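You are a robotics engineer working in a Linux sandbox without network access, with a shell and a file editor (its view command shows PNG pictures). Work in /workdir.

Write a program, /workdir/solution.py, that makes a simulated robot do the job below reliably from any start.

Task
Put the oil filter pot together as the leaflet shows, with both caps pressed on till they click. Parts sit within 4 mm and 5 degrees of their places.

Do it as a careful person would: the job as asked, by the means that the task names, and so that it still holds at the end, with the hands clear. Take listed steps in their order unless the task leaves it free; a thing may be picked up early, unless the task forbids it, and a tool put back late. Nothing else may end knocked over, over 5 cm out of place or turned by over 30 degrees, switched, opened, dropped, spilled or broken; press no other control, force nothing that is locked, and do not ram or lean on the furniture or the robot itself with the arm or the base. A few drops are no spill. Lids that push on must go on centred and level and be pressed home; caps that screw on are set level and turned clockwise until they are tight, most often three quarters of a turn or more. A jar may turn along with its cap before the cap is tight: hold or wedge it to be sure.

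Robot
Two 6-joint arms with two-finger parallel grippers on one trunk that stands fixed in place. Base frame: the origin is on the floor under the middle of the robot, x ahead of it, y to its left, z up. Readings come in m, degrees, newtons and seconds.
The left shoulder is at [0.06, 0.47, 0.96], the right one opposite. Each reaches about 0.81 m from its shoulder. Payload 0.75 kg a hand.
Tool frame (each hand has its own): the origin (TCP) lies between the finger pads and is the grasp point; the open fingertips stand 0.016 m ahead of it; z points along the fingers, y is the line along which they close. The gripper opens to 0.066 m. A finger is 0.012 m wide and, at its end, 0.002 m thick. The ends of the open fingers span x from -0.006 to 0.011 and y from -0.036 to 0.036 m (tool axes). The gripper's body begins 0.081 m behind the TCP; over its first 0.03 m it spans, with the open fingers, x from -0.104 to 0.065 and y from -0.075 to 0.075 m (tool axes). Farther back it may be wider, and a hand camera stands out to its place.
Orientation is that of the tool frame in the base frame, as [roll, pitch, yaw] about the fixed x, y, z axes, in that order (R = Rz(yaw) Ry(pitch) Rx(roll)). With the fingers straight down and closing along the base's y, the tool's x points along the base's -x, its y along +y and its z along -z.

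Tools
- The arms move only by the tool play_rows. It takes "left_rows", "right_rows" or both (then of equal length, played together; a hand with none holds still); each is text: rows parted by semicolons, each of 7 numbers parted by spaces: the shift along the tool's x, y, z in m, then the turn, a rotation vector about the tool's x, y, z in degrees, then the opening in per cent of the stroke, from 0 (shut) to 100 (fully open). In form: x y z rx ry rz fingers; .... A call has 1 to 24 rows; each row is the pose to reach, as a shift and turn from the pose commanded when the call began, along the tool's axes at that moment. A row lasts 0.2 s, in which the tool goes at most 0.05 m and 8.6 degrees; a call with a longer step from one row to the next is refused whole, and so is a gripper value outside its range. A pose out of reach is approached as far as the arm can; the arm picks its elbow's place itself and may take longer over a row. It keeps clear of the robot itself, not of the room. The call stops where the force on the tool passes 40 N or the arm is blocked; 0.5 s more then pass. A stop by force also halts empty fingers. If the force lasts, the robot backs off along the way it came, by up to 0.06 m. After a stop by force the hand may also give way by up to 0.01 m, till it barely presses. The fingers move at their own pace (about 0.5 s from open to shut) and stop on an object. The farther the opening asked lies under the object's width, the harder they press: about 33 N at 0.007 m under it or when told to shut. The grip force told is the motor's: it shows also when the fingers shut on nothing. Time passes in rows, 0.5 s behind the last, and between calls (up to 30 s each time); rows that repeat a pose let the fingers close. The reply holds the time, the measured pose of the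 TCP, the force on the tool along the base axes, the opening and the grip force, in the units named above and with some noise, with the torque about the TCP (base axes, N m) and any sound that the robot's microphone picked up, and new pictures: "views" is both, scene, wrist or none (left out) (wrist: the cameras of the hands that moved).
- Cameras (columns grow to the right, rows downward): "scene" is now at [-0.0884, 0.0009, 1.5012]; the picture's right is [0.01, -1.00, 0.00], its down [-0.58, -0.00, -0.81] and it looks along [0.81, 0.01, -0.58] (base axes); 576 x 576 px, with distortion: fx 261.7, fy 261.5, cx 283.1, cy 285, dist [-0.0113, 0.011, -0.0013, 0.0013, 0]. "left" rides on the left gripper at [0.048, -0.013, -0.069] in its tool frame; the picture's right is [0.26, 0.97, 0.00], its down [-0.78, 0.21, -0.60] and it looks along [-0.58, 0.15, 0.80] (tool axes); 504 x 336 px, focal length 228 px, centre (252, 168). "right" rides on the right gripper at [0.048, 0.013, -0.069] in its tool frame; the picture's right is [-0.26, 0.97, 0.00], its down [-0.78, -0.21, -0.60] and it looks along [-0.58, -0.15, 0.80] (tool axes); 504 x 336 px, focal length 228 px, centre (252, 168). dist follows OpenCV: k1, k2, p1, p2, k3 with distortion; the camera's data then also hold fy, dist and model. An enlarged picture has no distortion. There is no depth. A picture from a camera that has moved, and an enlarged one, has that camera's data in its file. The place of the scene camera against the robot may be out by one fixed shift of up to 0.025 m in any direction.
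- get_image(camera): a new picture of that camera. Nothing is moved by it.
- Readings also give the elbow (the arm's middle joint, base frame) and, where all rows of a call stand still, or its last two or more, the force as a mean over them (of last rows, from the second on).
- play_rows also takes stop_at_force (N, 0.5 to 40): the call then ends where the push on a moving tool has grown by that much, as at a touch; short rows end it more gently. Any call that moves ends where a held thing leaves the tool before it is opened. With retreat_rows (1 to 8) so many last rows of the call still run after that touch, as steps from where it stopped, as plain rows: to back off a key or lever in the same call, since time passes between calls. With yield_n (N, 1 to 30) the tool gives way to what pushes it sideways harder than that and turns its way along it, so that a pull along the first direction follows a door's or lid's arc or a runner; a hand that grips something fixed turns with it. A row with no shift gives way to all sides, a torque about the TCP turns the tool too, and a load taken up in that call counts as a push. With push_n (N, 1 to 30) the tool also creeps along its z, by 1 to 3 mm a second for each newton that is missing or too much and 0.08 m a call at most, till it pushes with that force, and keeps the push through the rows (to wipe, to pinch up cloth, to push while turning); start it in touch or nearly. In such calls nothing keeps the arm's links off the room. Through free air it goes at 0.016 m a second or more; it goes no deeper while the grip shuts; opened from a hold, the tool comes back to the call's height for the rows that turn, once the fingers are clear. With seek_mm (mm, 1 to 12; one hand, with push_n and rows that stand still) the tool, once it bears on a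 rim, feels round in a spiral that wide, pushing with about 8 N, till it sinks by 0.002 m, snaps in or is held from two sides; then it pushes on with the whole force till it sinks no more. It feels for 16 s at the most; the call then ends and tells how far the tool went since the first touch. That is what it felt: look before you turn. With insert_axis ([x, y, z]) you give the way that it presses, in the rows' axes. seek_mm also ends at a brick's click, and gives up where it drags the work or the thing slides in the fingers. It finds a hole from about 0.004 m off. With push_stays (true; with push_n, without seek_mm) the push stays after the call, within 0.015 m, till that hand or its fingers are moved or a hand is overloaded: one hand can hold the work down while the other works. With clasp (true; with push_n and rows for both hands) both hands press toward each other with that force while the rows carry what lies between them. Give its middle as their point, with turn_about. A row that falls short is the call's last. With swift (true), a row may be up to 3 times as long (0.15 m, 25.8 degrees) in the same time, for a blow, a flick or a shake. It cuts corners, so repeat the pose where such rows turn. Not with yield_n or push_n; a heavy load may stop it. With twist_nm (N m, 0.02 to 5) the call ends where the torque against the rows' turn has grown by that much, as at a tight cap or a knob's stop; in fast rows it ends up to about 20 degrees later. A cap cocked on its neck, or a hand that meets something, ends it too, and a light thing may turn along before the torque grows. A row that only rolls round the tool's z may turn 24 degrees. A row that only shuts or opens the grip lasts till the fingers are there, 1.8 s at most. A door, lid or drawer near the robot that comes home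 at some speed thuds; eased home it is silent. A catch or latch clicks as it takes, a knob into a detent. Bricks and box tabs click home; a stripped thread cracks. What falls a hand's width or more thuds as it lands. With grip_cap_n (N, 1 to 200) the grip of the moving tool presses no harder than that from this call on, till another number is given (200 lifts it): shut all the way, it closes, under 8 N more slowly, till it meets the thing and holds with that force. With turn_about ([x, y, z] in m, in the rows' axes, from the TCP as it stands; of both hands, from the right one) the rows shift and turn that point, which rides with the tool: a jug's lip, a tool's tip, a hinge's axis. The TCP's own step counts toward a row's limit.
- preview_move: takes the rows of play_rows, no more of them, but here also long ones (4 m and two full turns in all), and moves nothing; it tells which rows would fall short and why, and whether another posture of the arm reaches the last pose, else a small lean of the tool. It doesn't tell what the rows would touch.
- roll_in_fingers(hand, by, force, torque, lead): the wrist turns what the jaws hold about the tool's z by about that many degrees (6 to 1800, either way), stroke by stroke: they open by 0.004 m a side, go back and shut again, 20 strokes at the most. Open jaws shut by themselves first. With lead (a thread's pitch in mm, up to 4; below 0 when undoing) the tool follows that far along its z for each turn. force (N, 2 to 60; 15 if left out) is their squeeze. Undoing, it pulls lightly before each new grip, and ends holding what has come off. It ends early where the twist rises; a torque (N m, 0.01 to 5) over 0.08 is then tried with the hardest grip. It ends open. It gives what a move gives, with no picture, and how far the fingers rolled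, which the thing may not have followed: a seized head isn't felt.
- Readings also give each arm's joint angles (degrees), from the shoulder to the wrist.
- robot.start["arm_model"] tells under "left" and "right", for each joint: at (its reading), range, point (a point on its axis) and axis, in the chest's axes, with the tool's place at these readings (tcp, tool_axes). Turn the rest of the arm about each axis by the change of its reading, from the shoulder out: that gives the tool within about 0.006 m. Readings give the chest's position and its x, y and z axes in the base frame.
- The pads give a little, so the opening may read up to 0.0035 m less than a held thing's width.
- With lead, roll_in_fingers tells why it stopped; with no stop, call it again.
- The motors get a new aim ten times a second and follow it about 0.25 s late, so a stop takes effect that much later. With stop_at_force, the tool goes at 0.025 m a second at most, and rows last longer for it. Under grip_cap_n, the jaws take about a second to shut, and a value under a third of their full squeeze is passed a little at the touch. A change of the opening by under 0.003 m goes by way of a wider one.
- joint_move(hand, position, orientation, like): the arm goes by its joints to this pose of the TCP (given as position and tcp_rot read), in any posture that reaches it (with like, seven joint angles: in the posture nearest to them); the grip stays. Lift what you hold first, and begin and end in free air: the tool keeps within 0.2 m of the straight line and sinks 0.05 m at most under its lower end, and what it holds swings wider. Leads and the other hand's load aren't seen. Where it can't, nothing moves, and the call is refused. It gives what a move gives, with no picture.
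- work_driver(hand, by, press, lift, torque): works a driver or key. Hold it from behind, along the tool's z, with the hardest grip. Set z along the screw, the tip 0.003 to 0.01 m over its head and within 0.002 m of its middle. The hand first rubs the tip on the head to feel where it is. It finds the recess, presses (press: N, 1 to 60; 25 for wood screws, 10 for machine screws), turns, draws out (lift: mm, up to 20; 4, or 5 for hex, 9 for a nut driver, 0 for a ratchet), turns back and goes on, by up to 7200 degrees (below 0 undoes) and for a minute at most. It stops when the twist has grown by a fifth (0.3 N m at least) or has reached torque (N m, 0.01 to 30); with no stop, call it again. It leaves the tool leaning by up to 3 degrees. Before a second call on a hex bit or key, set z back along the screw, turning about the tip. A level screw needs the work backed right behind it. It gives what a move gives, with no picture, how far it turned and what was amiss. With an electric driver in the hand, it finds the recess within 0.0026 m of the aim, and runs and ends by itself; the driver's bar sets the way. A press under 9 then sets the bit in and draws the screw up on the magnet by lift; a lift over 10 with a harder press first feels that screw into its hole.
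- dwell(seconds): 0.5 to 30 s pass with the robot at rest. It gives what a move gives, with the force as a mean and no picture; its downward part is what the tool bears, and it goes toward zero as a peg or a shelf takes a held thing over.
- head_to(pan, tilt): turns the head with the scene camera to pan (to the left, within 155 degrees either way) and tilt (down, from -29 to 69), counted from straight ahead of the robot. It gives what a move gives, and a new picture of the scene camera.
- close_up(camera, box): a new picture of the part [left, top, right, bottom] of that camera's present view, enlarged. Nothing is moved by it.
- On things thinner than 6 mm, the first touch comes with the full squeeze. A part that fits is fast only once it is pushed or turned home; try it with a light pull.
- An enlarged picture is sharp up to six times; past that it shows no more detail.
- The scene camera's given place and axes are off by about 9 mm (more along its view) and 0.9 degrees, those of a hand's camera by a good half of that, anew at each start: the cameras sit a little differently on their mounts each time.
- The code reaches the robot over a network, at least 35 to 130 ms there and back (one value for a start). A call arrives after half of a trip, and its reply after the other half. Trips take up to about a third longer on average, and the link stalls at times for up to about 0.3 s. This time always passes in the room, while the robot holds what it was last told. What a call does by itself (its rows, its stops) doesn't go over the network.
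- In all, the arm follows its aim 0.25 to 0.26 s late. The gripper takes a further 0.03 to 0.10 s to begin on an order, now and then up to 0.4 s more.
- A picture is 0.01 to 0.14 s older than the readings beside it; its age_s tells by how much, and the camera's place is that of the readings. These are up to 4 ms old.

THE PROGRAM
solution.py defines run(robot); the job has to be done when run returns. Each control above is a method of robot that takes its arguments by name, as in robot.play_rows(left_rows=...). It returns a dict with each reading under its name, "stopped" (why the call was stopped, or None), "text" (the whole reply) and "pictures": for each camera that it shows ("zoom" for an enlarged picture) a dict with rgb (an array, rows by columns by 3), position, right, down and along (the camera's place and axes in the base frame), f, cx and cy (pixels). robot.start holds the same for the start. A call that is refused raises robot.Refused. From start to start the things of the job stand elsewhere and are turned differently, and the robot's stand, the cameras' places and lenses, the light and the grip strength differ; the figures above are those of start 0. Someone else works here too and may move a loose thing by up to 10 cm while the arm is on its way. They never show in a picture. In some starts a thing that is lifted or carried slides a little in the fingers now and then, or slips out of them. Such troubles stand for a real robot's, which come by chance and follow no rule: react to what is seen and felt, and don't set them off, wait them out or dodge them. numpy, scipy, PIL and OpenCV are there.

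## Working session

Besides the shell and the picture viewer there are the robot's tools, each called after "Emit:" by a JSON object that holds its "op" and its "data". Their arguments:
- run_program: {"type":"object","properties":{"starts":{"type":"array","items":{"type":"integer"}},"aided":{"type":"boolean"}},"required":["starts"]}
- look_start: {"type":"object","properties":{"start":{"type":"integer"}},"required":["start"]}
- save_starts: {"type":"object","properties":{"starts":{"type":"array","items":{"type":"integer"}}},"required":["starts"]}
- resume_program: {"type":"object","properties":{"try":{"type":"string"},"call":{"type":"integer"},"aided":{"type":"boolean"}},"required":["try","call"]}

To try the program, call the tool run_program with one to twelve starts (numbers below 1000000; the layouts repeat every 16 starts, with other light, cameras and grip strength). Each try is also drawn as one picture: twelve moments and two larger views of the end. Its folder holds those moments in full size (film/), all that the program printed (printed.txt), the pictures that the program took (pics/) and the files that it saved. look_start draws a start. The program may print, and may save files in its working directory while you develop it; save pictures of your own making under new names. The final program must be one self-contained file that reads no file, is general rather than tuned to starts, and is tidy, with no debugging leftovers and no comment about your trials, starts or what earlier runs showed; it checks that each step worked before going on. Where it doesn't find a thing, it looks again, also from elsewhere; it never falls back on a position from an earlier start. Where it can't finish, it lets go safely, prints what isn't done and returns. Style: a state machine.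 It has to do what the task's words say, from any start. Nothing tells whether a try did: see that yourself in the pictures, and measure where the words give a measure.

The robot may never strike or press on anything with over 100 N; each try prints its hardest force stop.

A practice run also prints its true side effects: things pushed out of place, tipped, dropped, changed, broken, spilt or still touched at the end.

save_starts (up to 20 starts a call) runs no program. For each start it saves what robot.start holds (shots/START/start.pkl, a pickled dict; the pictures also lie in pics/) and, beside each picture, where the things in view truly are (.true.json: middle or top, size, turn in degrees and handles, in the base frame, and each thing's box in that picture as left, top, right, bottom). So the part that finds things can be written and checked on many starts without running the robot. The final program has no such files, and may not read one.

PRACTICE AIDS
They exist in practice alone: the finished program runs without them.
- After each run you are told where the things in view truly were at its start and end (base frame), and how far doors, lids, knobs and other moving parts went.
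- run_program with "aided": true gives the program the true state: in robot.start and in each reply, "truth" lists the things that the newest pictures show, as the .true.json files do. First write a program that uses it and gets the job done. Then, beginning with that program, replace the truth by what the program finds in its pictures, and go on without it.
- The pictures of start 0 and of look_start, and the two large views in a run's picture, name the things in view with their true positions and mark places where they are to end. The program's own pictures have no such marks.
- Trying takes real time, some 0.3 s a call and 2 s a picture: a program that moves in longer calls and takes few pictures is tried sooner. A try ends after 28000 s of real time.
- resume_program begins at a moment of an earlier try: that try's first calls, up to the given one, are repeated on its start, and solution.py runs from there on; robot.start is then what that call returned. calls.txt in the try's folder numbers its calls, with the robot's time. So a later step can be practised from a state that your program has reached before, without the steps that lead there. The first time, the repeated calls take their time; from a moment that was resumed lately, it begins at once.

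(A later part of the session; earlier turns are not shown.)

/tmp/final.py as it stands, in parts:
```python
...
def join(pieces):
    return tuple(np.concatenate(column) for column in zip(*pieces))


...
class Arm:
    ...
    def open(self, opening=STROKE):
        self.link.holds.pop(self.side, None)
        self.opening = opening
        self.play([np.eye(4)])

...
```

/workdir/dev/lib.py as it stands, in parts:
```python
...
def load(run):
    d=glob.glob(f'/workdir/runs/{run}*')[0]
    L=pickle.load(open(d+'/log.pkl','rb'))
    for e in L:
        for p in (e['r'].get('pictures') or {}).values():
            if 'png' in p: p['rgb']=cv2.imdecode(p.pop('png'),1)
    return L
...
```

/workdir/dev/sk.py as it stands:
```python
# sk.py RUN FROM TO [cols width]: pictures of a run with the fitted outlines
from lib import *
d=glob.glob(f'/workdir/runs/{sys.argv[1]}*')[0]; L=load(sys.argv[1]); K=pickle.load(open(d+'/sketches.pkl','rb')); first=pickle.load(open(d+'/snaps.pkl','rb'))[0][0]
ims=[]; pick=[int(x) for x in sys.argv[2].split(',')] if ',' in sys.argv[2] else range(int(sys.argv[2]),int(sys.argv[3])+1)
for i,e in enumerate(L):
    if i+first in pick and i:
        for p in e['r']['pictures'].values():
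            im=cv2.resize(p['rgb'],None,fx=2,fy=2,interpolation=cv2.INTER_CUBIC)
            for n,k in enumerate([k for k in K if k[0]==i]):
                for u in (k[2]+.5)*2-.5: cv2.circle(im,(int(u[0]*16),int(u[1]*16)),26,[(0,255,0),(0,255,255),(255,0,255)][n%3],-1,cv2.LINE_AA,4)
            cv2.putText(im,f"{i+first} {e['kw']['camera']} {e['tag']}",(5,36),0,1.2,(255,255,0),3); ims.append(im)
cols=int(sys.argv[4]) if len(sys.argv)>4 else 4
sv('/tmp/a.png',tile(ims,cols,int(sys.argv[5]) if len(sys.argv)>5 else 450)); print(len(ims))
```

Emit:
{"op": "run_program", "data": {"starts": [22,31,24,28,32,35,39,42]}}

```text
start 22: the program ran to its end; ended at 439 s after 254 calls; force stops 0; side effects: none; picture: runs/036_start22/film.png
truly, at the start (base frame, m): oil filter pot middle [0.467, 0.122, 0.988], turned -89.0 degrees; filter bowl middle [0.4, 0.531, 0.962], turned -94.0 degrees; support disc middle [0.355, 0.051, 0.93], turned 168.0 degrees; felt filter ring middle [0.535, 0.396, 0.931], turned 124.0 degrees; charcoal cartridge middle [0.527, 0.531, 0.935], turned -21.0 degrees; mesh strainer middle [0.457, -0.094, 0.941], turned -89.0 degrees; oil pot lid middle [0.461, -0.266, 0.951], turned -89.0 degrees; clamp cap middle [0.563, 0.322, 0.927], turned 120.0 degrees; spout cap middle [0.376, 0.379, 0.935], turned 42.0 degrees; oil pot leaflet middle [0.46, -0.616, 1.047], turned -94.0 degrees; oil pot board middle [0.452, 0.124, 0.92], turned -89.0 degrees; sheet of paper towel middle [0.655, -0.46, 0.914], its own corners [[0.58, -0.32, 0.914], [0.58, -0.6, 0.914], [0.73, -0.6, 0.914], [0.73, -0.32, 0.915]], 100% lying open; tongs middle [0.65, 0.245, 0.929], turned -86.0 degrees
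truly, at the end (base frame, m): oil filter pot middle [0.467, 0.122, 0.988], turned -88.0 degrees; filter bowl middle [0.468, 0.122, 1.018], turned -133.0 degrees; mesh strainer middle [0.467, 0.123, 1.055], turned -166.0 degrees; oil pot lid middle [0.467, 0.124, 1.075], turned -106.0 degrees; spout cap middle [0.464, 0.228, 1.038], turned -146.0 degrees; oil pot leaflet middle [0.46, -0.616, 1.047], turned -94.0 degrees
truly, parts that move: utensil drawer slides from 0 (shut) to 380 (open) mm: 0 at the start, 0 to 0 on the way, 0 at the end; middle drawer slides from 0 (shut) to 380 (open) mm: 0 at the start, 0 to 0 on the way, 0 at the end
Done: all parts are in place, and both caps have clicked.

start 31: the program ran to its end; ended at 578 s after 307 calls; force stops 0; side effects: none; picture: runs/036_start31/film.png
truly, at the start (base frame, m): oil filter pot middle [0.46, 0.118, 0.988], turned -90.0 degrees; filter bowl middle [0.475, 0.581, 0.962], turned -180.0 degrees; support disc middle [0.352, 0.251, 0.93], turned -179.0 degrees; felt filter ring middle [0.53, 0.354, 0.931], turned -176.0 degrees; charcoal cartridge middle [0.361, 0.388, 0.935], turned -100.0 degrees; mesh strainer middle [0.445, -0.098, 0.941], turned -90.0 degrees; oil pot lid middle [0.445, -0.27, 0.951], turned -90.0 degrees; clamp cap middle [0.568, 0.113, 0.921], turned -55.0 degrees; spout cap middle [0.356, 0.098, 0.935], turned -17.0 degrees; oil pot leaflet middle [0.462, -0.603, 1.047], turned -92.0 degrees; oil pot board middle [0.445, 0.12, 0.92], turned -90.0 degrees; sheet of paper towel middle [0.655, -0.46, 0.914], its own corners [[0.58, -0.32, 0.914], [0.58, -0.6, 0.914], [0.73, -0.6, 0.914], [0.73, -0.32, 0.915]], 100% lying open; tongs middle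 [0.65, 0.245, 0.929], turned -86.0 degrees
truly, at the end (base frame, m): oil filter pot middle [0.405, 0.242, 0.988], turned -92.0 degrees; filter bowl middle [0.405, 0.242, 1.018], turned -92.0 degrees; charcoal cartridge middle [0.405, 0.242, 1.014], turned -102.0 degrees; mesh strainer middle [0.405, 0.242, 1.055], turned -152.0 degrees; oil pot lid middle [0.405, 0.242, 1.075], turned -84.0 degrees; clamp cap middle [0.405, 0.242, 1.031], turned -178.0 degrees; spout cap middle [0.409, 0.348, 1.038], turned 161.0 degrees; oil pot leaflet middle [0.462, -0.603, 1.047], turned -92.0 degrees
truly, parts that move: utensil drawer slides from 0 (shut) to 380 (open) mm: 0 at the start, 0 to 0 on the way, 0 at the end; middle drawer slides from 0 (shut) to 380 (open) mm: 0 at the start, 0 to 0 on the way, 0 at the end; narrow drawer slides from 0 (shut) to 380 (open) mm: 0 at the start, 0 to 0 on the way, 0 at the end
Done: all parts are in place, and both caps have clicked.

start 24: the program ran to its end; ended at 445 s after 247 calls; force stops 0; side effects: none; picture: runs/036_start24/film.png
truly, at the start (base frame, m): oil filter pot middle [0.47, -0.034, 0.988], turned -89.0 degrees; filter bowl middle [0.507, 0.406, 0.962], turned -167.0 degrees; support disc middle [0.438, 0.143, 0.93], turned -108.0 degrees; felt filter ring middle [0.485, 0.234, 0.931], turned 147.0 degrees; charcoal cartridge middle [0.375, 0.326, 0.935], turned 0.0 degrees; mesh strainer middle [0.458, -0.25, 0.941], turned -89.0 degrees; oil pot lid middle [0.46, -0.422, 0.951], turned -89.0 degrees; clamp cap middle [0.56, 0.247, 0.929], turned -165.0 degrees; spout cap middle [0.521, 0.129, 0.935], turned -146.0 degrees; oil pot board middle [0.455, -0.032, 0.92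], turned -89.0 degrees
truly, at the end (base frame, m): oil filter pot middle [0.419, 0.034, 0.988], turned -68.0 degrees; filter bowl middle [0.419, 0.037, 1.018], turned 145.0 degrees; support disc middle [0.419, 0.037, 0.99], turned -36.0 degrees; felt filter ring middle [0.419, 0.037, 1.0], turned -23.0 degrees; charcoal cartridge middle [0.419, 0.037, 1.014], turned 2.0 degrees; mesh strainer middle [0.42, 0.039, 1.055], turned -37.0 degrees; oil pot lid middle [0.419, 0.039, 1.075], turned -37.0 degrees; clamp cap middle [0.419, 0.037, 1.031], turned 116.0 degrees; spout cap middle [0.379, 0.133, 1.038], turned -174.0 degrees
truly, parts that move: utensil drawer slides from 0 (shut) to 380 (open) mm: 0 at the start, 0 to 0 on the way, 0 at the end; middle drawer slides from 0 (shut) to 380 (open) mm: 0 at the start, 0 to 0 on the way, 0 at the end; narrow drawer slides from 0 (shut) to 380 (open) mm: 0 at the start, 0 to 0 on the way, 0 at the end
Done: all parts are in place, and both caps have clicked.

start 28: the program ran to its end; ended at 384 s after 222 calls; force stops 0; side effects: none; picture: runs/036_start28/film.png
truly, at the start (base frame, m): oil filter pot middle [0.392, 0.09, 0.988], turned -167.0 degrees; filter bowl middle [0.419, 0.542, 0.962], turned 176.0 degrees; support disc middle [0.497, 0.223, 0.93], turned 81.0 degrees; felt filter ring middle [0.445, 0.385, 0.931], turned -90.0 degrees; charcoal cartridge middle [0.306, 0.394, 0.935], turned 37.0 degrees; mesh strainer middle [0.437, -0.1, 0.941], turned 97.0 degrees; oil pot lid middle [0.401, -0.261, 0.951], turned 87.0 degrees; clamp cap middle [0.523, 0.313, 0.921], turned -77.0 degrees; spout cap middle [0.51, 0.394, 0.923], turned -94.0 degrees; oil pot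 leaflet middle [0.411, -0.603, 1.047], turned -86.0 degrees; oil pot board middle [0.395, 0.12, 0.92], turned -90.0 degrees; sheet of paper towel middle [0.605, -0.46, 0.914], its own corners [[0.53, -0.32, 0.914], [0.53, -0.6, 0.914], [0.68, -0.6, 0.914], [0.68, -0.32, 0.915]], 100% lying open; tongs middle [0.6, 0.245, 0.929], turned -86.0 degrees; deep fryer heat dial middle [0.698, -0.565, 1.004], turned to 270.0 degrees (shut 270.0, open 0.0); corner drawer middle [0.477, -0.609, 0.772], slid to 0.0 (shut 0.0, open 0.38)
truly, at the end (base frame, m): oil filter pot middle [0.392, 0.089, 0.988], turned -168.0 degrees; filter bowl middle [0.393, 0.09, 1.018], turned 110.0 degrees; support disc middle [0.393, 0.09, 0.99], turned 91.0 degrees; felt filter ring middle [0.393, 0.09, 1.0], turned -48.0 degrees; mesh strainer middle [0.393, 0.091, 1.055], turned 149.0 degrees; oil pot lid middle [0.392, 0.09, 1.075], turned 138.0 degrees; spout cap middle [0.496, 0.112, 1.038], turned 178.0 degrees; oil pot leaflet middle [0.411, -0.603, 1.047], turned -86.0 degrees
truly, parts that move: deep fryer heat dial turns from 270 (shut) to 0 (open) degrees: 270 at the start, 270 to 270 on the way, 270 at the end; corner drawer slides from 0 (shut) to 380 (open) mm: 0 at the start, 0 to 0 on the way, 0 at the end; utensil drawer slides from 0 (shut) to 380 (open) mm: 0 at the start, 0 to 0 on the way, 0 at the end; middle drawer slides from 0 (shut) to 380 (open) mm: 0 at the start, 0 to 0 on the way, 0 at the end
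Done: all parts are in place, and both caps have clicked.

start 32: the program ran to its end; ended at 690 s after 328 calls; force stops 0; side effects: none; picture: runs/036_start32/film.png
truly, at the start (base frame, m): oil filter pot middle [0.51, -0.032, 0.988], turned -90.0 degrees; filter bowl middle [0.512, 0.418, 0.962], turned -85.0 degrees; support disc middle [0.463, 0.207, 0.93], turned 103.0 degrees; felt filter ring middle [0.607, 0.266, 0.927], turned 147.0 degrees; charcoal cartridge middle [0.426, 0.288, 0.935], turned -113.0 degrees; mesh strainer middle [0.487, -0.264, 0.941], turned -175.0 degrees; oil pot lid middle [0.532, -0.431, 0.951], turned 97.0 degrees; clamp cap middle [0.622, 0.096, 0.921], turned 101.0 degrees; spout cap middle [0.383, 0.111, 0.923], turned 38.0 degrees; oil pot board middle [0.495, -0.03, 0.92], turned -90.0 degrees; oil pot leaflet middle [0.494, -0.757, 1.047], turned -93.0 degrees
truly, at the end (base frame, m): oil filter pot middle [0.461, 0.226, 0.988], turned -110.0 degrees; filter bowl middle [0.461, 0.229, 1.018], turned 84.0 degrees; mesh strainer middle [0.461, 0.228, 1.055], turned 165.0 degrees; oil pot lid middle [0.461, 0.228, 1.075], turned 87.0 degrees; spout cap middle [0.498, 0.326, 1.038], turned -81.0 degrees
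truly, parts that move: utensil drawer slides from 0 (shut) to 380 (open) mm: 0 at the start, 0 to 0 on the way, 0 at the end; middle drawer slides from 0 (shut) to 380 (open) mm: 0 at the start, 0 to 0 on the way, 0 at the end; narrow drawer slides from 0 (shut) to 380 (open) mm: 0 at the start, 0 to 0 on the way, 0 at the end
Done: all parts are in place, and both caps have clicked.

start 35: the program ran to its end; ended at 414 s after 230 calls; force stops 0; side effects: none; picture: runs/036_start35/film.png
truly, at the start (base frame, m): oil filter pot middle [0.46, 0.118, 0.988], turned -90.0 degrees; filter bowl middle [0.457, 0.583, 0.962], turned 7.0 degrees; support disc middle [0.387, 0.393, 0.93], turned -96.0 degrees; felt filter ring middle [0.517, 0.447, 0.931], turned -177.0 degrees; charcoal cartridge middle [0.564, 0.368, 0.93], turned -61.0 degrees; mesh strainer middle [0.445, -0.098, 0.941], turned -90.0 degrees; oil pot lid middle [0.404, -0.284, 0.951], turned 107.0 degrees; clamp cap middle [0.452, 0.444, 0.933], turned -113.0 degrees; spout cap middle [0.346, 0.196, 0.935], turned -52.0 degrees; oil pot leaflet middle [0.447, -0.607, 1.047], turned -87.0 degrees; oil pot board middle [0.445, 0.12, 0.92], turned -90.0 degrees; sheet of paper towel middle [0.655, -0.46, 0.914], its own corners [[0.58, -0.32, 0.914], [0.58, -0.6, 0.914], [0.73, -0.6, 0.914], [0.73, -0.32, 0.915]], 100% lying open
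truly, at the end (base frame, m): oil filter pot middle [0.46, 0.118, 0.988], turned -90.0 degrees; filter bowl middle [0.459, 0.118, 1.018], turned -33.0 degrees; mesh strainer middle [0.459, 0.119, 1.055], turned -149.0 degrees; oil pot lid middle [0.458, 0.119, 1.075], turned 88.0 degrees; spout cap middle [0.46, 0.224, 1.038], turned -65.0 degrees; oil pot leaflet middle [0.447, -0.607, 1.047], turned -87.0 degrees
truly, parts that move: utensil drawer slides from 0 (shut) to 380 (open) mm: 0 at the start, 0 to 0 on the way, 0 at the end; middle drawer slides from 0 (shut) to 380 (open) mm: 0 at the start, 0 to 0 on the way, 0 at the end; narrow drawer slides from 0 (shut) to 380 (open) mm: 0 at the start, 0 to 0 on the way, 0 at the end
Done: all parts are in place, and both caps have clicked.

start 39: the program ran to its end; ended at 730 s after 506 calls; force stops 0; side effects: none; picture: runs/036_start39/film.png
truly, at the start (base frame, m): oil filter pot middle [0.483, 0.007, 0.988], turned 44.0 degrees; filter bowl middle [0.562, 0.39, 0.962], turned 1.0 degrees; support disc middle [0.428, 0.384, 0.93], turned -16.0 degrees; felt filter ring middle [0.546, 0.272, 0.931], turned -173.0 degrees; charcoal cartridge middle [0.426, 0.277, 0.935], turned 20.0 degrees; mesh strainer middle [0.508, -0.219, 0.941], turned -90.0 degrees; oil pot lid middle [0.492, -0.403, 0.951], turned -14.0 degrees; clamp cap middle [0.442, 0.189, 0.933], turned -170.0 degrees; spout cap middle [0.507, 0.17, 0.935], turned -163.0 degrees; oil pot leaflet middle [0.51, -0.742, 1.047], turned -89.0 degrees; oil pot board middle [0.509, -0.001, 0.92], turned -90.0 degrees
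truly, at the end (base frame, m): oil filter pot middle [0.475, 0.083, 0.988], turned -3.0 degrees; filter bowl middle [0.472, 0.082, 1.018], turned -45.0 degrees; mesh strainer middle [0.472, 0.082, 1.055], turned -39.0 degrees; oil pot lid middle [0.471, 0.083, 1.075], turned -70.0 degrees; spout cap middle [0.511, 0.174, 0.935], turned -159.0 degrees
truly, parts that move: utensil drawer slides from 0 (shut) to 380 (open) mm: 0 at the start, 0 to 0 on the way, 0 at the end; middle drawer slides from 0 (shut) to 380 (open) mm: 0 at the start, 0 to 0 on the way, 0 at the end
Trouble: the step ALIGN did not work in 24 tries.
Not done: spout cap not in place.

start 42: the program ran to its end; ended at 477 s after 268 calls; force stops 0; side effects: none; picture: runs/036_start42/film.png
truly, at the start (base frame, m): oil filter pot middle [0.505, 0.091, 0.988], turned -90.0 degrees; filter bowl middle [0.517, 0.523, 0.962], turned 57.0 degrees; support disc middle [0.553, 0.272, 0.93], turned -47.0 degrees; felt filter ring middle [0.493, 0.355, 0.931], turned 178.0 degrees; charcoal cartridge middle [0.399, 0.269, 0.935], turned 173.0 degrees; mesh strainer middle [0.515, -0.113, 0.941], turned -174.0 degrees; oil pot lid middle [0.441, -0.304, 0.951], turned -66.0 degrees; clamp cap middle [0.383, 0.092, 0.93], turned -172.0 degrees; spout cap middle [0.612, 0.122, 0.923], turned 0.0 degrees; oil pot leaflet middle [0.508, -0.636, 1.047], turned -93.0 degrees; oil pot board middle [0.49, 0.093, 0.92], turned -90.0 degrees
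truly, at the end (base frame, m): oil filter pot middle [0.454, 0.069, 0.988], turned -67.0 degrees; filter bowl middle [0.453, 0.07, 1.018], turned -11.0 degrees; support disc middle [0.453, 0.069, 0.99], turned -91.0 degrees; felt filter ring middle [0.452, 0.07, 1.0], turned 132.0 degrees; charcoal cartridge middle [0.452, 0.07, 1.014], turned 128.0 degrees; mesh strainer middle [0.452, 0.07, 1.055], turned -120.0 degrees; oil pot lid middle [0.452, 0.069, 1.075], turned -13.0 degrees; clamp cap middle [0.453, 0.07, 1.031], turned -10.0 degrees; spout cap middle [0.411, 0.167, 1.038], turned -18.0 degrees
truly, parts that move: utensil drawer slides from 0 (shut) to 380 (open) mm: 0 at the start, 0 to 0 on the way, 0 at the end; middle drawer slides from 0 (shut) to 380 (open) mm: 0 at the start, 0 to 0 on the way, 0 at the end; narrow drawer slides from 0 (shut) to 380 (open) mm: 0 at the start, 0 to 0 on the way, 0 at the end
Done: all parts are in place, and both caps have clicked.
```

```bash
cd /workdir; cat dev/margins.py | head -30; grep -n "PLAN spout" runs/036_start39/notes.txt | head; awk '/PLAN spout cap/{f=1} f' runs/036_start39/notes.txt | cut -c1-170 | head -90
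```

```text
import glob,re,sys,collections,numpy as np
T=collections.defaultdict(list)
for d in sorted(glob.glob('/workdir/runs/0[2-9]*')):
    if d.split('/')[-1]<(sys.argv[1] if len(sys.argv)>1 else '021') or not glob.glob(d+'/notes.txt'): continue
    st=None;part=None
    for l in open(d+'/notes.txt'):
        m=re.match(r'\d+ == (\w+)',l)
        if m: st=m[1]
        m=re.match(r'\d+ PLAN (.*) (left|right) ',l)
        if m: part,hand=m[1],m[2]
        m=re.match(r'(\d+)    (left|right) (.*) sup (\S+) (\S+) seen (\S+)',l)
        if m and float(m[6])>0.16: T[part,st,m[3],'own' if m[2]==hand else 'other'].append((float(m[4]),float(m[5]),d.split('/')[-1]+':'+m[1]))
for k in sorted(T):
    v=sorted(T[k]); s=np.array([x[0] for x in v]); print('%-13s %-8s %-13s %-6s'%k,'n%3d'%len(s),'min %.2f p20 %.2f med %.2f'%(s[0],np.percentile(s,20),np.median(s)),'least min %.2f'%min(x[1] for x in v),v[0][2])
262:238 PLAN spout cap left True 3.2 lean 30 [ 374.   90. 1027.]
238 PLAN spout cap left True 3.2 lean 30 [ 374.   90. 1027.]
238 == APPROACH 1040s cpu 147
238 go left 3 3
241 closely left spout cap [ 0.7 -0.   0.7  0.8  0.4]
241 == GRASP 1052s cpu 147
246 down False [-0.7  0.  -1.2] 0.022 True
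246 lift [8. 4.]
247 == CARRY 1063s cpu 147
247 go left 2 0
250 face right True
250 == ALIGN 1083s cpu 149
251    left spout cap sup 0.82 0.79 seen 0.74 [ 0.2 -0.4 -1.1  0.  -0.9]
251    left spout sup 0.00 0.00 seen 0.00 [0. 0. 0. 0. 0.]
252    right spout cap sup 0.83 0.80 seen 0.42 [1.4 1.6 1.  0.7 1.4]
252    right spout sup 0.77 0.59 seen 0.96 [ 2.8  6.  -1.6  0.7  0.5]
252 measured [0, 0, 1] [4.7 1.7 0.1] 153.0 1.1
255 nudged [-0.4 -0.1 -0. ] 121.2
256    left spout cap sup 0.71 0.59 seen 0.73 [-0.2 -0.1  0.4 -0.5  0.8]
256    left spout sup 0.00 0.00 seen 0.00 [0. 0. 0. 0. 0.]
257    right spout cap sup 0.81 0.78 seen 0.38 [ 1.1  2.4  2.  -0.4  2.2]
257    right spout sup 0.96 0.96 seen 0.30 [-1.7  5.4  1.6  0.5  0.9]
257 measured [0, 0, 1] [-1.4  0.5 -0. ] 121.3 1.3
258 nudged [0.4 0.9 0. ] 120.3
259 nudged [-0.2  0.1 -0. ] 120.1
260    left spout cap sup 0.70 0.63 seen 0.73 [ 0.2  0.1  0.8 -0.2 -0.3]
260    left spout sup 0.00 0.00 seen 0.00 [0. 0. 0. 0. 0.]
261    right spout cap sup 0.81 0.79 seen 0.38 [1.3 0.7 3.  1.1 0.3]
261    right spout sup 0.94 0.94 seen 0.29 [-0.6  4.7  2.3  0.5  0.9]
261 measured [0, 0, 1] [-0.4  0.9 -0. ] 120.5 1.2
261 == INSERT 1100s cpu 151
262 inserted True 118.8 99 [-2.2, 4.9, -1.9] [0.1 0.2 0. ] False
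263 inserted True 119.0 99 [-3.3, 3.9, -2.2] [ 0.8 -0.2  0. ] False
264 == ALIGN 1108s cpu 151
265    left spout cap sup 0.82 0.66 seen 0.72 [-0.3  0.1  0.1 -0.8 -0.2]
265    left spout sup 0.00 0.00 seen 0.00 [0. 0. 0. 0. 0.]
266    right spout cap sup 0.82 0.79 seen 0.38 [1.  2.2 1.1 1.  0.8]
266    right spout sup 0.81 0.65 seen 0.96 [-0.5  4.4 -0.4  0.9  0.9]
266 measured [0, 0, 1] [0.3 1.1 0. ] 133.4 1.0
269 nudged [ 0.4 -0.2  0. ] 121.5
270    left spout cap sup 0.67 0.63 seen 0.73 [ 0.2 -0.4 -0.7  0.5  0.4]
270    left spout sup 0.00 0.00 seen 0.00 [0. 0. 0. 0. 0.]
271    right spout cap sup 0.80 0.78 seen 0.40 [1.2 0.8 1.5 1.9 0.9]
271    right spout sup 0.94 0.94 seen 0.29 [-0.   4.1  2.3  0.4  0.5]
271 measured [0, 0, 1] [ 0.2  0.9 -0. ] 120.6 1.0
271 == INSERT 1119s cpu 152
272 inserted True 118.9 99 [-0.8, 2.0, -0.4] [0.6 0.2 0. ] False
273 inserted True 118.9 99 [-0.4, 1.6, -0.9] [0.7 0.3 0. ] False
274 == ALIGN 1132s cpu 152
275    left spout cap sup 0.66 0.57 seen 0.73 [ 0.1 -0.1  0.2 -0.5 -0.3]
275    left spout sup 0.00 0.00 seen 0.00 [0. 0. 0. 0. 0.]
276    right spout cap sup 0.77 0.71 seen 0.42 [1.6 2.3 1.6 0.5 1.1]
276    right spout sup 0.79 0.65 seen 0.94 [-0.5  3.8  0.6  1.1  0.8]
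276 measured [0, 0, 1] [1.4 0.8 0. ] 133.2 0.8
279 nudged [-0.6 -1.  -0. ] 123.5
280 nudged [0.6 0.1 0. ] 123.1
281 nudged [ 0.2 -0.3  0. ] 123.5
282    left spout cap sup 0.80 0.77 seen 0.74 [-0.2  0.1 -1.2  0.4 -1. ]
282    left spout sup 0.00 0.00 seen 0.00 [0. 0. 0. 0. 0.]
283    right spout cap sup 0.76 0.68 seen 0.42 [1.2 2.  1.4 1.9 0.1]
283    right spout sup 0.93 0.86 seen 0.36 [-0.3  4.8  1.8  0.8  0.7]
283 measured [0, 0, 1] [ 0.2 -0.   0. ] 122.4 0.4
283 == INSERT 1149s cpu 154
284 inserted True 118.5 99 [0.6, -1.8, 3.8] [-1.   1.6 -0. ] False
285 inserted True 118.7 99 [-1.6, 4.3, -2.0] [ 0.8 -1.8  0. ] False
286 == ALIGN 1165s cpu 154
287    left spout cap sup 0.84 0.80 seen 0.73 [ 0.1  0.   0.  -0.  -0.3]
287    left spout sup 0.00 0.00 seen 0.00 [0. 0. 0. 0. 0.]
288    right spout cap sup 0.77 0.69 seen 0.41 [1.4 3.3 1.4 0.3 1.7]
288    right spout sup 0.81 0.71 seen 0.94 [-1.   0.7  0.5 -1.   1.2]
288 measured [0, 0, 1] [ 1.2 -0.5  0. ] 132.3 2.9
291    left spout cap sup 0.80 0.74 seen 0.74 [ 0.1 -0.1 -0.3 -0.1 -0.2]
291    left spout sup 0.00 0.00 seen 0.00 [0. 0. 0. 0. 0.]
292    right spout cap sup 0.78 0.75 seen 0.41 [1.4 2.2 2.  0.5 1.6]
292    right spout sup 0.93 0.90 seen 0.52 [-1.5  4.9  1.8  1.1  1.2]
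292 measured [0, 0, 1] [-0.6  0.  -0. ] 123.9 0.4
292 == INSERT 1176s cpu 155
293 inserted True 119.5 99 [0.2, 1.0, 0.8] [-0.7  0.1 -0. ] False
294 inserted True 119.8 99 [-1.6, 2.2, -1.8] [ 0.2 -0.9  0. ] False
295 == ALIGN 1191s cpu 155
296    left spout cap sup 0.79 0.72 seen 0.74 [ 0.1  0.5  0.1 -0.  -0.1]
296    left spout sup 0.00 0.00 seen 0.00 [0. 0. 0. 0. 0.]
297    right spout cap sup 0.81 0.77 seen 0.41 [1.5 4.2 1.3 0.7 1.4]
297    right spout sup 0.85 0.73 seen 0.83 [-1.6  3.   1.4 -0.1  1.4]
297 measured [0, 0, 1] [ 1.2 -0.8  0. ] 128.2 0.8
300 nudged [-0.1 -0.6  0. ] 122.9
301    left spout cap sup 0.78 0.71 seen 0.73 [-0.  -0.6 -0.5 -0.2 -0.3]
301    left spout sup 0.00 0.00 seen 0.00 [0. 0. 0. 0. 0.]
302    right spout cap sup 0.79 0.71 seen 0.41 [1.1 0.9 2.3 0.4 1.6]
302    right spout sup 0.95 0.94 seen 0.35 [-1.1  3.8  1.6  0.5  1.1]
302 measured [0, 0, 1] [ 0.1  0.2 -0. ] 122.5 0.8
```

```bash
cd /workdir/dev; export OMP_NUM_THREADS=1; grep -E "PLAN|DROP|HEARD|SITS|votes|spout [0-9]" ../runs/036_start39/notes.txt | cut -c1-150; grep inserted ../runs/036_start39/notes.txt | tail -44 | cut -c1-100; python3 sk.py 036_start39 241,251,252,256,257,261,266,271,276 0 3 500
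```

```text
45 spout 224 2.44 -0.11
45 votes support disc 4 1.21
45 votes felt ring 4 1.33
45 votes cartridge 5 1.61
45 votes clamp cap 2 1.38
45 votes spout cap 3 1.26
45 PLAN pot left False 3.3 lean 35 [479.  82. 926.]
61 spout 176 0.12 0.03
61 PLAN bowl left True 4.9 lean 30 [481.  80. 981.]
84 SITS bowl True False
84 PLAN support disc left True 5.0 lean 25 [ 479.   80. 1024.]
103 SITS support disc True False
103 PLAN felt ring left True 4.8 lean 25 [ 479.   81. 1024.]
122 SITS felt ring True False
122 PLAN cartridge left True 4.9 lean 25 [ 479.   81. 1022.]
139 SITS cartridge True False
139 PLAN clamp cap left True 2.8 lean 25 [ 479.   81. 1022.]
155 HEARD snap
160 SITS clamp cap True True
160 PLAN strainer right True 6.8 lean 55 [ 480.   81. 1039.]
190 SITS strainer True False
190 PLAN lid right False 7.5 lean 15 [477. -83. 926.]
202 PLAN lid left True 6.2 lean 50 [ 480.   84. 1048.]
238 SITS lid True False
238 PLAN spout cap left True 3.2 lean 30 [ 374.   90. 1027.]
226 inserted True 128.0 124.4 [0.0, 0.9, -0.9] [-1.9  0.1  0. ] False
227 inserted True 123.7 124.4 [1.3, -1.0, 1.7] [-2.1  0.7  0. ] False
262 inserted True 118.8 99 [-2.2, 4.9, -1.9] [0.1 0.2 0. ] False
263 inserted True 119.0 99 [-3.3, 3.9, -2.2] [ 0.8 -0.2  0. ] False
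272 inserted True 118.9 99 [-0.8, 2.0, -0.4] [0.6 0.2 0. ] False
273 inserted True 118.9 99 [-0.4, 1.6, -0.9] [0.7 0.3 0. ] False
284 inserted True 118.5 99 [0.6, -1.8, 3.8] [-1.   1.6 -0. ] False
285 inserted True 118.7 99 [-1.6, 4.3, -2.0] [ 0.8 -1.8  0. ] False
293 inserted True 119.5 99 [0.2, 1.0, 0.8] [-0.7  0.1 -0. ] False
294 inserted True 119.8 99 [-1.6, 2.2, -1.8] [ 0.2 -0.9  0. ] False
303 inserted True 119.6 99 [-0.4, 2.4, 0.1] [-1.   1.1 -0. ] False
304 inserted True 119.7 99 [-1.9, 3.0, -1.4] [-0.3  0.6 -0. ] False
312 inserted True 120.4 99 [-2.0, 4.3, -1.6] [ 0.8 -1.3  0. ] False
313 inserted True 120.1 99 [-0.5, 1.8, 0.1] [ 0.2  0.2 -0. ] False
322 inserted True 120.9 99 [-1.4, 2.7, -1.5] [ 0.1 -1.7  0.1] False
323 inserted True 120.5 99 [0.4, 0.5, -0.1] [-0.2  0.7 -0. ] False
331 inserted True 122.4 99 [-2.3, 4.2, -1.3] [-1.  -0.7 -0. ] False
345 inserted True 121.1 99 [-0.9, 3.4, -2.1] [-0.8 -0.3 -0. ] False
346 inserted True 120.7 99 [-0.7, 2.5, -1.1] [-1.1  0.9 -0.1] False
354 inserted True 119.8 99 [-0.7, 3.4, -1.6] [ 1.1 -0.7  0. ] False
355 inserted True 119.7 99 [-0.6, 1.7, -0.1] [ 0.8 -0.1  0. ] False
363 inserted True 120.1 99 [-0.8, 3.9, -1.9] [ 0.  -0.4  0. ] False
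364 inserted True 119.6 99 [-1.6, 2.6, -1.3] [-0.9  0.4 -0. ] False
373 inserted True 120.2 99 [0.0, 0.3, 0.9] [-0.3 -0.  -0. ] False
374 inserted True 120.2 99 [-0.9, 1.4, -1.5] [ 0.5 -0.8  0. ] False
383 inserted True 120.4 99 [-0.3, 0.1, 2.2] [-0.6  0.1 -0. ] False
392 inserted True 120.6 99 [-1.9, 3.2, -2.4] [ 0.2 -0.6  0. ] False
393 inserted True 120.5 99 [-0.3, 2.0, 1.0] [-0.2  0.7 -0. ] False
404 inserted True 120.2 99 [-0.2, -0.4, 1.5] [-1.7  2.6 -0.1] False
414 inserted True 120.2 99 [-1.2, 0.6, 0.2] [-0.8  1.3 -0.1] False
415 inserted True 120.6 99 [-2.2, 3.6, -1.9] [-0.  -0.2  0. ] False
425 inserted True 121.1 99 [-2.3, 5.0, -2.5] [-0.7 -1.3  0. ] False
433 inserted True 121.9 99 [-0.9, 2.9, -1.6] [ 0.8 -0.2  0. ] False
441 inserted True 120.8 99 [-2.3, 3.6, -1.0] [-1.  -0.4  0. ] False
442 inserted True 120.8 99 [-1.5, 3.0, -0.7] [-1.2 -0.7  0. ] False
452 inserted True 121.2 99 [-2.0, 4.0, -0.6] [ 0.4 -0.7  0. ] False
453 inserted True 121.5 99 [-1.9, 4.4, -1.7] [ 0.7 -0.5  0. ] False
467 inserted True 120.6 99 [-0.4, 0.6, 1.3] [-1.5  0.9 -0. ] False
475 inserted True 120.0 99 [-0.6, 1.9, 0.2] [-0.9 -0.8  0. ] False
476 inserted True 119.9 99 [0.1, 1.3, -0.1] [-0.2 -0.5  0. ] False
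485 inserted True 120.9 99 [-2.0, 2.6, -1.5] [ 0.2 -0.   0. ] False
486 inserted True 120.9 99 [-0.4, 3.7, -1.2] [ 0.3 -0.5  0. ] False
494 inserted True 120.4 99 [-2.1, 3.5, -0.5] [-0.4 -0.9  0. ] False
495 inserted True 120.6 99 [-0.6, 0.7, 1.2] [-1.3 -0.1 -0. ] False
9
```

View /tmp/a.png

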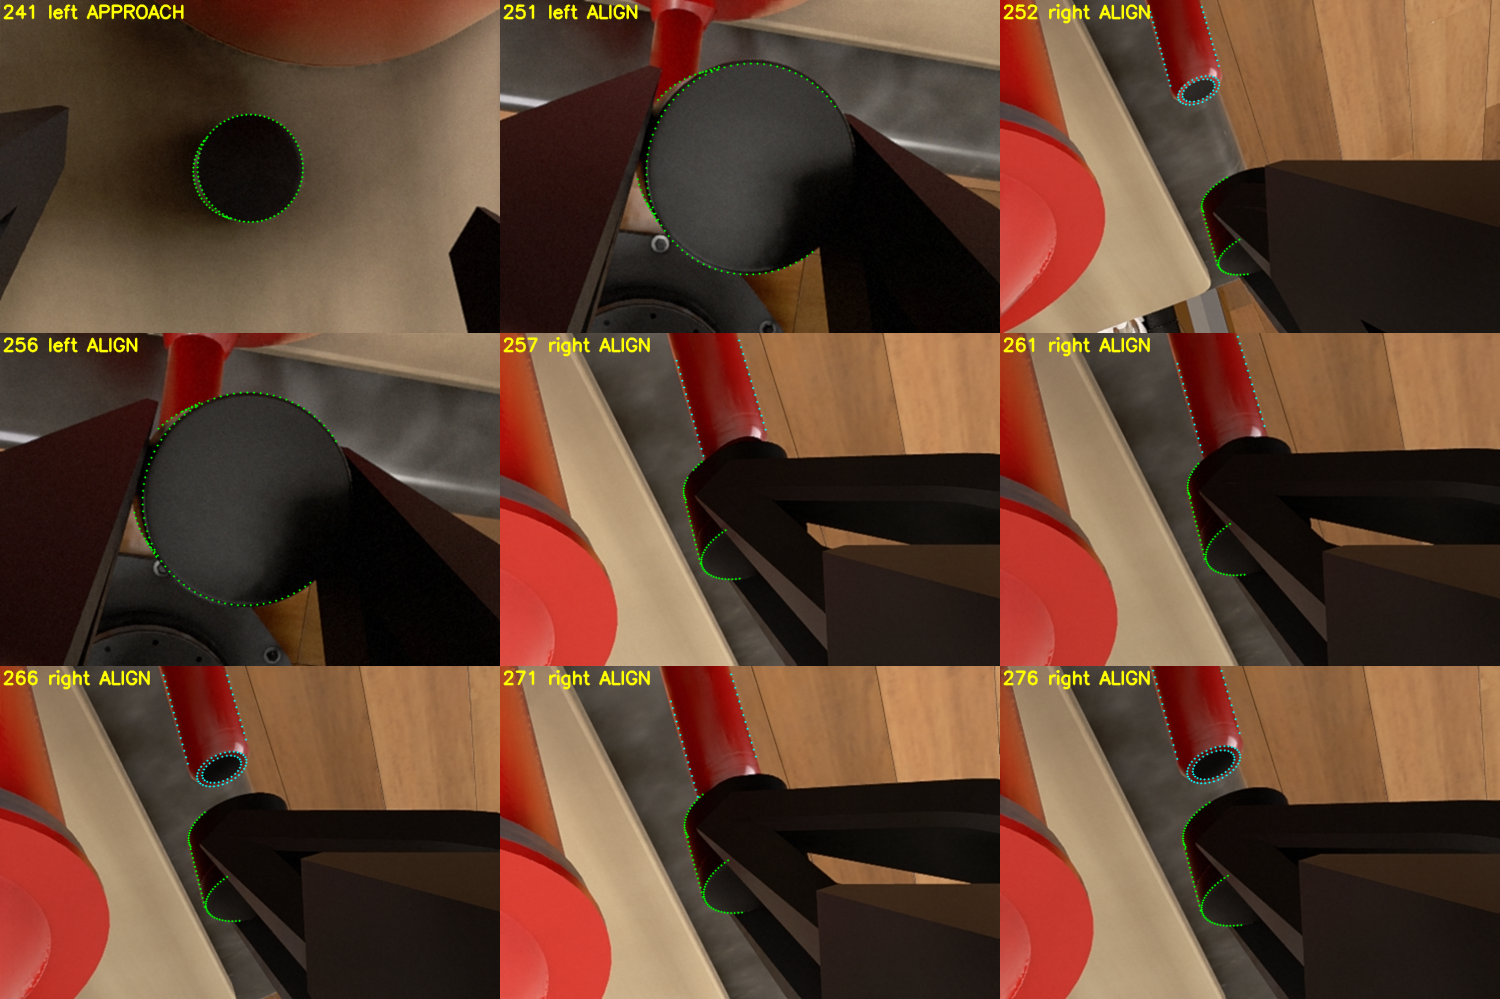

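```bash
cd /workdir/dev; export OMP_NUM_THREADS=1; python3 - <<'E'
from lib import *
L=load('036_start39')
for c in list(range(253,275))+list(range(328,334)):
    e=L[c]; r=e['r']
    if e['name']!='play_rows': continue
    rows=e['kw'].get('left_rows','').split(';')
    print(c,len(rows),{k:v for k,v in e['kw'].items() if 'rows' not in k},r['time_s'],np.array(r['left_position'])*1e3,r['left_ft_force'],r['left_joint angles'],r['stopped'] and r['stopped'][:110])
    if c in(262,263): print('\n'.join(rows))
print(L[262]['r']['text'][:900])
E
```

```text
253 3 {} 471.7 [ 365.3   93.8 1073.9] [0.7, 0.5, 0.7] [61.0, 12.3, 0.0, 76.6, -26.2, 75.0, -123.6] None
254 3 {} 472.9 [ 365.3   93.3 1067. ] [0.9, 0.0, 2.7] [61.0, 12.5, 0.0, 77.6, -26.2, 74.1, -123.1] None
255 3 {} 474.1 [ 365.7   92.7 1064.4] [-1.6, 2.2, -1.2] [61.0, 12.8, 0.0, 77.6, -26.2, 74.0, -123.1] None
258 3 {} 476.2 [ 364.1   92.4 1063.4] [0.3, -2.5, 1.9] [61.0, 12.8, 0.0, 77.6, -25.7, 74.1, -123.1] None
259 3 {} 477.4 [ 364.7   93.1 1063.3] [-0.8, 1.2, 0.7] [61.0, 12.8, 0.0, 77.7, -25.9, 74.3, -123.1] None
262 7 {'stop_at_force': 7} 479.6 [ 364.2   93.8 1061.5] [-2.2, 4.9, -1.9] [61.1, 12.7, 0.0, 78.1, -26.1, 74.1, -122.8] stopped in row 4 (left hand): the force on the tool changed by as much as was asked; the commanded pose now li
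-0.00140 0.00069 0.00309 -0.20657 0.12884 0.00695 0.00000
 -0.00325 0.00068 0.00618 -0.21194 0.12677 0.01384 0.00000
 -0.00510 0.00067 0.00927 -0.21734 0.12461 0.02066 0.00000
 -0.00695 0.00066 0.01235 -0.22275 0.12236 0.02742 0.00000
 -0.00880 0.00066 0.01544 -0.22818 0.12003 0.03411 0.00000
 -0.01065 0.00065 0.01852 -0.23362 0.11761 0.04074 0.00000
 -0.01065 0.00065 0.01852 -0.23362 0.11761 0.04074 0.00000
263 6 {'stop_at_force': 7} 480.9 [ 363.5   94.2 1061.7] [-3.3, 3.9, -2.2] [61.2, 12.6, 0.0, 78.3, -26.2, 74.0, -122.8] stopped in row 4 (left hand): the force on the tool changed by as much as was asked; the commanded pose now li
-0.00196 0.00010 0.00344 -0.00583 -0.00228 0.00745 0.00000
 -0.00392 0.00020 0.00687 -0.01169 -0.00466 0.01482 0.00000
 -0.00588 0.00029 0.01031 -0.01757 -0.00714 0.02211 0.00000
 -0.00783 0.00039 0.01374 -0.02347 -0.00972 0.02933 0.00000
 -0.00979 0.00049 0.01718 -0.02938 -0.01240 0.03648 0.00000
 -0.00979 0.00049 0.01718 -0.02938 -0.01240 0.03648 0.00000
264 3 {} 482.1 [ 364.4   92.6 1075. ] [-2.9, 4.5, -3.2] [61.2, 12.9, 0.0, 75.3, -25.9, 76.5, -124.0] None
267 3 {} 484.2 [ 364.6   93.7 1073. ] [3.1, -5.9, 2.8] [61.4, 12.4, 0.0, 76.8, -26.8, 75.1, -123.5] None
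268 3 {} 485.4 [ 364.7   93.  1065.6] [0.3, -1.6, 2.2] [61.4, 12.5, 0.0, 78.0, -26.9, 74.0, -122.9] None
269 3 {} 486.6 [ 364.    93.9 1063. ] [0.5, 0.2, 1.2] [61.6, 12.5, 0.0, 78.5, -27.3, 73.9, -122.6] None
272 7 {'stop_at_force': 7} 488.7 [ 363.5   94.5 1061.2] [-0.8, 2.0, -0.4] [61.7, 12.4, 0.0, 79.1, -27.9, 73.5, -121.9] stopped in row 3 (left hand): the force on the tool changed by as much as was asked; the commanded pose now li
273 6 {'stop_at_force': 7} 490.1 [ 363.4   94.5 1061.2] [-0.4, 1.6, -0.9] [61.7, 12.4, 0.0, 79.2, -27.8, 73.4, -121.8] stopped in row 4 (left hand): the force on the tool changed by as much as was asked; the commanded pose now li
274 3 {} 491.3 [ 362.8   93.2 1074.7] [-2.6, 4.0, -2.8] [61.7, 12.8, 0.0, 75.8, -27.0, 76.4, -123.4] None
328 3 {} 543.0 [ 365.2   96.7 1060.4] [0.7, -1.5, 2.1] [61.3, 11.0, 0.0, 81.6, -28.1, 70.6, -121.0] None
331 7 {'stop_at_force': 7} 545.1 [ 365.3   97.7 1060.9] [-2.3, 4.2, -1.3] [61.5, 10.7, 0.0, 82.1, -28.7, 70.3, -120.8] stopped in row 4 (left hand): the force on the tool changed by as much as was asked; the commanded pose now li
332 3 {} 546.3 [ 364.7   96.2 1069.5] [-2.2, 4.6, -2.3] [61.5, 10.8, 0.0, 80.3, -28.0, 71.8, -121.7] None
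time_s: 479.6
left_position: [0.3642, 0.0938, 1.0615]
left_tcp_rot: [-177.1, -29.7, -8.6]
left_ft_force: [-2.2, 4.9, -1.9]
left_ft_torque: [-0.08, -0.09, -0.02]
left_finger_gap: 0.022
left_finger_force: 21.8
left_joint angles: [61.1, 12.7, 0.0, 78.1, -26.1, 74.1, -122.8]
left_elbow: [0.12, 0.3611, 1.2391]
right_position: [0.3911, -0.1175, 1.194]
right_tcp_rot: [176.0, 36.8, -107.6]
right_ft_force: [0.5, 0.8, -0.2]
right_ft_torque: [0.02, -0.02, 0.02]
right_finger_gap: 0.0658
right_finger_force: 0.0
right_joint angles: [37.3, 9.3, 0.0, 59.7, 23.8, 82.4, -33.6]
right_elbow: [0.1449, -0.405, 1.2458]
left joints allow a turn about the tool's z of: [50.0, -290.0]
chest position: [-0.0001, -0.0001, 0.9601]
chest axes: [[1.0, 0.0, 0.0], [0.0, 1.0, 0.0], [0.0, 0.0, 1.0]]
stopped in row 4 (left hand): the force on the tool changed by as much as was asked; the commanded pose now lies on the row's 
```

```bash
cd /workdir/dev; cat > ins.py <<'E'
# ins.py FIRSTRUN [part]: the insertions of each part
import glob,re,sys,os,numpy as np
want=sys.argv[2:] 
for part in want:
  print('####',part)
  for d in sorted(glob.glob('/workdir/runs/*')):
    r=os.path.basename(d)
    if r[:3]<sys.argv[1] or not os.path.exists(d+'/notes.txt'): continue
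    cur=None; out=[]; own=[]
    for l in open(d+'/notes.txt'):
        m=re.match(r'\d+ PLAN (.*) (left|right) (\w+) \S+ lean (\S+)',l)
        if m: cur,hand=m[1],m[2]; lean=m[4] if cur==part else globals().get('lean')
        if cur!=part: continue
        m=re.match(r'\d+ == (\w+)',l)
        if m:
            st=m[1]
            if st=='INSERT': out.append('|')
        m=re.match(r'(\d+)    (left|right) (.*) sup (\S+) (\S+) seen (\S+)',l)
        if m and st=='ALIGN' and m[2]==hand and m[3]!=part: own.append(m[6])
        m=re.match(r'\d+ inserted (\w+) (\S+)',l)
        if m: out.append(m[2]+('s' if m[1]=='True' else ''))
        m=re.match(r'\d+ push (\S+) (\S+) .* (\w+)$',l)
        if m: out.append('p%s:%s%s'%(m[1],m[2],'*' if m[3]=='True' else ''))
    if out: print(r,'lean',lean,'own',own[:3],' '.join(out)[:130])
E
python3 ins.py 024 'spout cap' 'clamp cap' lid
```

```text
#### spout cap
024_start4 lean 25 own ['0.00', '0.00', '0.00'] | 115.6s 112.6s 104.9s p9:104.5 p12:103.6*
025_start15 lean 25 own ['0.75', '0.00'] | 102.4s
025_start2 lean 0 own ['0.96', '0.00', '0.00'] | 105.6s 105.8s p9:104.3*
026_start5 lean 0 own ['0.58', '0.00'] | 114.2s 102.9 p9:102.6 p12:101.8*
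026_start6 lean 0 own ['0.27', '0.00'] | 106.7s 108.6s p9:105.3*
027_start12 lean 35 own ['0.78', '0.00'] | 106.0 105.9 p9:105.6 p12:104.6*
027_start23 lean 25 own ['0.00', '0.00'] | 104.8 p9:104.6 p12:103.8*
027_start8 lean 10 own ['0.87', '0.83', '0.00'] | 105.7 105.2 p9:105.1 p12:104.5*
028_start16 lean 40 own ['0.77', '0.15', '0.41'] | 105.1 p9:103.9*
028_start19 lean 10 own ['0.55', '0.00', '0.00'] | 105.5s 105.5s p9:104.0*
028_start26 lean 35 own ['0.76', '0.00', '0.00'] | 106.9s 107.1s p9:105.9*
028_start29 lean 45 own ['0.60', '0.63', '0.37'] | 103.7 p9:103.2 p12:102.1* | 106.2 106.0 p9:105.0*
029_start30 lean 15 own ['0.80', '0.13', '0.12'] | 107.0 105.9
029_start45 lean 45 own ['0.64', '0.75'] | 104.8 p9:104.4 p12:103.4*
030_start41 lean 0 own ['1.00', '0.00'] | 105.3s
030_start43 lean 0 own ['0.69', '0.00'] | 106.2s 106.4s p9:105.3*
031_start17 lean 20 own ['0.90', '0.00'] | 104.3 p9:103.1*
031_start18 lean 0 own ['0.76', '0.00'] | 105.5 p9:105.2 p12:104.1*
031_start20 lean 20 own ['0.00', '0.00', '0.00'] | 117.7s 116.3s | 116.9s 116.9s | 117.7s 105.2s
031_start21 lean 0 own ['0.30', '0.00'] | 105.7s 106.3s p9:104.3*
032_start43 lean 0 own ['0.62', '0.00', '0.00'] | 117.4s 117.4s | 118.6s 118.5s | 119.1s 119.5s | 119.6s 120.0s | 120.2s 120.3s | 120.7s 121.5s | 120.1s 120.5s | 119.8s 120.1s | 
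036_start22 lean 0 own ['0.59', '0.00', '0.00'] | 107.0 105.9
036_start24 lean 15 own ['0.92', '0.14'] | 105.9 105.3 p9:104.7*
036_start28 lean 35 own ['0.78', '0.00', '0.31'] | 106.3 105.9 p9:105.6 p12:105.0*
036_start31 lean 10 own ['0.00', '0.00', '0.00'] | 105.2s p9:104.1*
036_start32 lean 25 own ['0.89', '0.00'] | 102.8 p9:102.2 p12:101.3*
036_start35 lean 10 own ['0.00', '0.00'] | 105.4 p9:105.1 p12:103.9*
036_start39 lean 30 own ['0.00', '0.00', '0.00'] | 118.8s 119.0s | 118.9s 118.9s | 118.5s 118.7s | 119.5s 119.8s | 119.6s 119.7s | 120.4s 120.1s | 120.9s 120.5s | 122.4s | 121.1s 
036_start42 lean 30 own ['0.00', '0.00', '0.00'] | 116.0s 113.9s 111.8s 107.0 103.8
#### clamp cap
024_start4 lean 30 own ['0.46', '0.52'] | 105.5 99.5 p9:99.2 p12:98.6*
025_start15 lean 25 own ['0.40', '0.39'] | 100.6 100.5 p9:100.4 p12:99.5*
025_start2 lean 30 own ['0.38', '0.40'] | 100.1 p9:99.8 p12:98.6*
026_start5 lean 15 own ['0.47', '0.42'] | 99.1 p9:98.8 p12:98.1*
026_start6 lean 15 own ['0.45', '0.35'] | 100.2 p9:99.6 p12:98.4*
027_start12 lean 5 own ['0.52', '0.44'] | 99.5 p9:99.2 p12:98.6*
027_start23 lean 25 own ['0.34', '0.37'] | 99.5 p9:99.3 p12:98.3*
027_start8 lean 35 own ['0.35', '0.36'] | 99.4 p9:99.0 p12:97.9*
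028_start16 lean 25 own ['0.47', '0.46'] | 99.8 p9:98.7 p12:97.7*
028_start19 lean 10 own ['0.52', '0.48'] | 99.8 p9:99.4 p12:98.7*
028_start26 lean 20 own ['0.49', '0.53'] | 99.9 p9:99.5 p12:98.7*
028_start29 lean 10 own ['0.54', '0.46'] | 99.5 p9:99.2 p12:98.4*
029_start25 lean 0 own ['0.47', '0.36'] | 98.9s
029_start30 lean 20 own ['0.50', '0.47', '0.46'] | 111.6s 106.0s 105.6s | 100.3 p9:99.5 p12:98.8*
029_start45 lean 15 own ['0.47', '0.44'] | 99.8 p9:99.5 p12:98.6*
030_start41 lean 0 own ['0.54', '0.45'] | 99.7 p9:99.4 p12:98.6*
030_start43 lean 5 own ['0.48', '0.40', '0.40'] | 106.5s 99.3 p9:99.2 p12:98.4*
031_start17 lean 15 own ['0.45', '0.37'] | 103.0 99.9s p9:99.6 p12:98.8*
031_start18 lean 30 own ['0.31', '0.33'] | 99.6 p9:99.0 p12:98.3*
031_start20 lean 35 own ['0.35', '0.40'] | 102.5s 99.3s p9:99.0 p12:98.0*
031_start21 lean 15 own ['0.44', '0.39'] | 99.6 p9:99.2 p12:98.2*
032_start21 lean 25 own ['0.41', '0.42'] | 100.1 p9:99.5 p12:98.7*
032_start43 lean 5 own ['0.48', '0.40'] | 99.6 p9:99.4 p12:98.6*
036_start22 lean 15 own ['0.49', '0.43'] | 99.9 p9:99.4 p12:98.5*
036_start24 lean 35 own ['0.43', '0.47'] | 99.0 p9:98.6 p12:97.7*
036_start28 lean 5 own ['0.49', '0.44'] | 99.7 p9:99.4 p12:98.6*
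036_start31 lean 20 own ['0.37', '0.34'] | 101.0s 99.8s
036_start32 lean 30 own ['0.37', '0.40'] | 99.8 p9:99.0 p12:98.3*
036_start35 lean 10 own ['0.43', '0.39', '0.39'] | 99.7 p9:99.2 p12:98.4*
036_start39 lean 25 own ['0.41', '0.43'] | 99.7 p9:99.0 p12:98.2*
036_start42 lean 20 own ['0.41', '0.41'] | 99.8 p9:99.7 p12:98.7*
#### lid
024_start4 lean 55 own ['0.00', '0.00'] | 123.1
025_start15 lean 20 own ['0.00', '0.00', '0.00'] | 124.7
025_start2 lean 45 own ['0.00', '0.00', '0.00'] | 124.8
026_start5 lean 45 own ['0.00', '0.00', '0.00'] | 124.6
026_start6 lean 25 own ['0.00', '0.00', '0.00'] | 130.5s 123.8 | 124.3
027_start12 lean 50 own ['0.00', '0.00', '0.00'] | 123.8
027_start23 lean 55 own ['0.00', '0.00'] | 128.0s 128.0
027_start8 lean 35 own ['0.00', '0.00', '0.00'] | 128.4s 123.4s
028_start16 lean 45 own ['0.00', '0.00', '0.00'] | 128.9s 123.7
028_start19 lean 30 own ['0.00', '0.00'] | 129.8s 124.5
028_start26 lean 50 own ['0.00', '0.00', '0.00'] | 128.5s 123.4s
028_start29 lean 40 own ['0.00', '0.00'] | 124.7
029_start30 lean 35 own ['0.00', '0.00'] | 123.9
029_start45 lean 35 own ['0.00', '0.00', '0.00'] | 124.8
030_start41 lean 10 own ['0.00', '0.00'] | 124.7
030_start43 lean 25 own ['0.00', '0.00'] | 123.7
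031_start17 lean 40 own ['0.00', '0.00', '0.00'] | 125.8s
031_start18 lean 50 own ['0.00', '0.00'] | 122.6s
031_start20 lean 55 own ['0.00', '0.00'] | 131.4s 129.8s 126.2
031_start21 lean 45 own ['0.00', '0.00', '0.00'] | 125.4s
032_start43 lean 40 own ['0.00', '0.00', '0.00'] | 124.6
035_start21 lean 25 own ['0.00', '0.00', '0.00'] | 124.2
036_start22 lean 30 own ['0.00', '0.00', '0.00'] | 124.4
036_start24 lean 40 own ['0.00', '0.00', '0.00'] | 122.7
036_start28 lean 50 own ['0.00', '0.00'] | 129.8s 123.0s
036_start31 lean 20 own ['0.05', '0.00'] | 123.9
036_start32 lean 20 own ['0.00', '0.00', '0.00'] | 128.6s 127.5s
036_start35 lean 30 own ['0.00', '0.00'] | 132.7s 123.5
036_start39 lean 50 own ['0.00', '0.00'] | 128.0s 123.7s
036_start42 lean 50 own ['0.00', '0.00', '0.00'] | 126.6s
```

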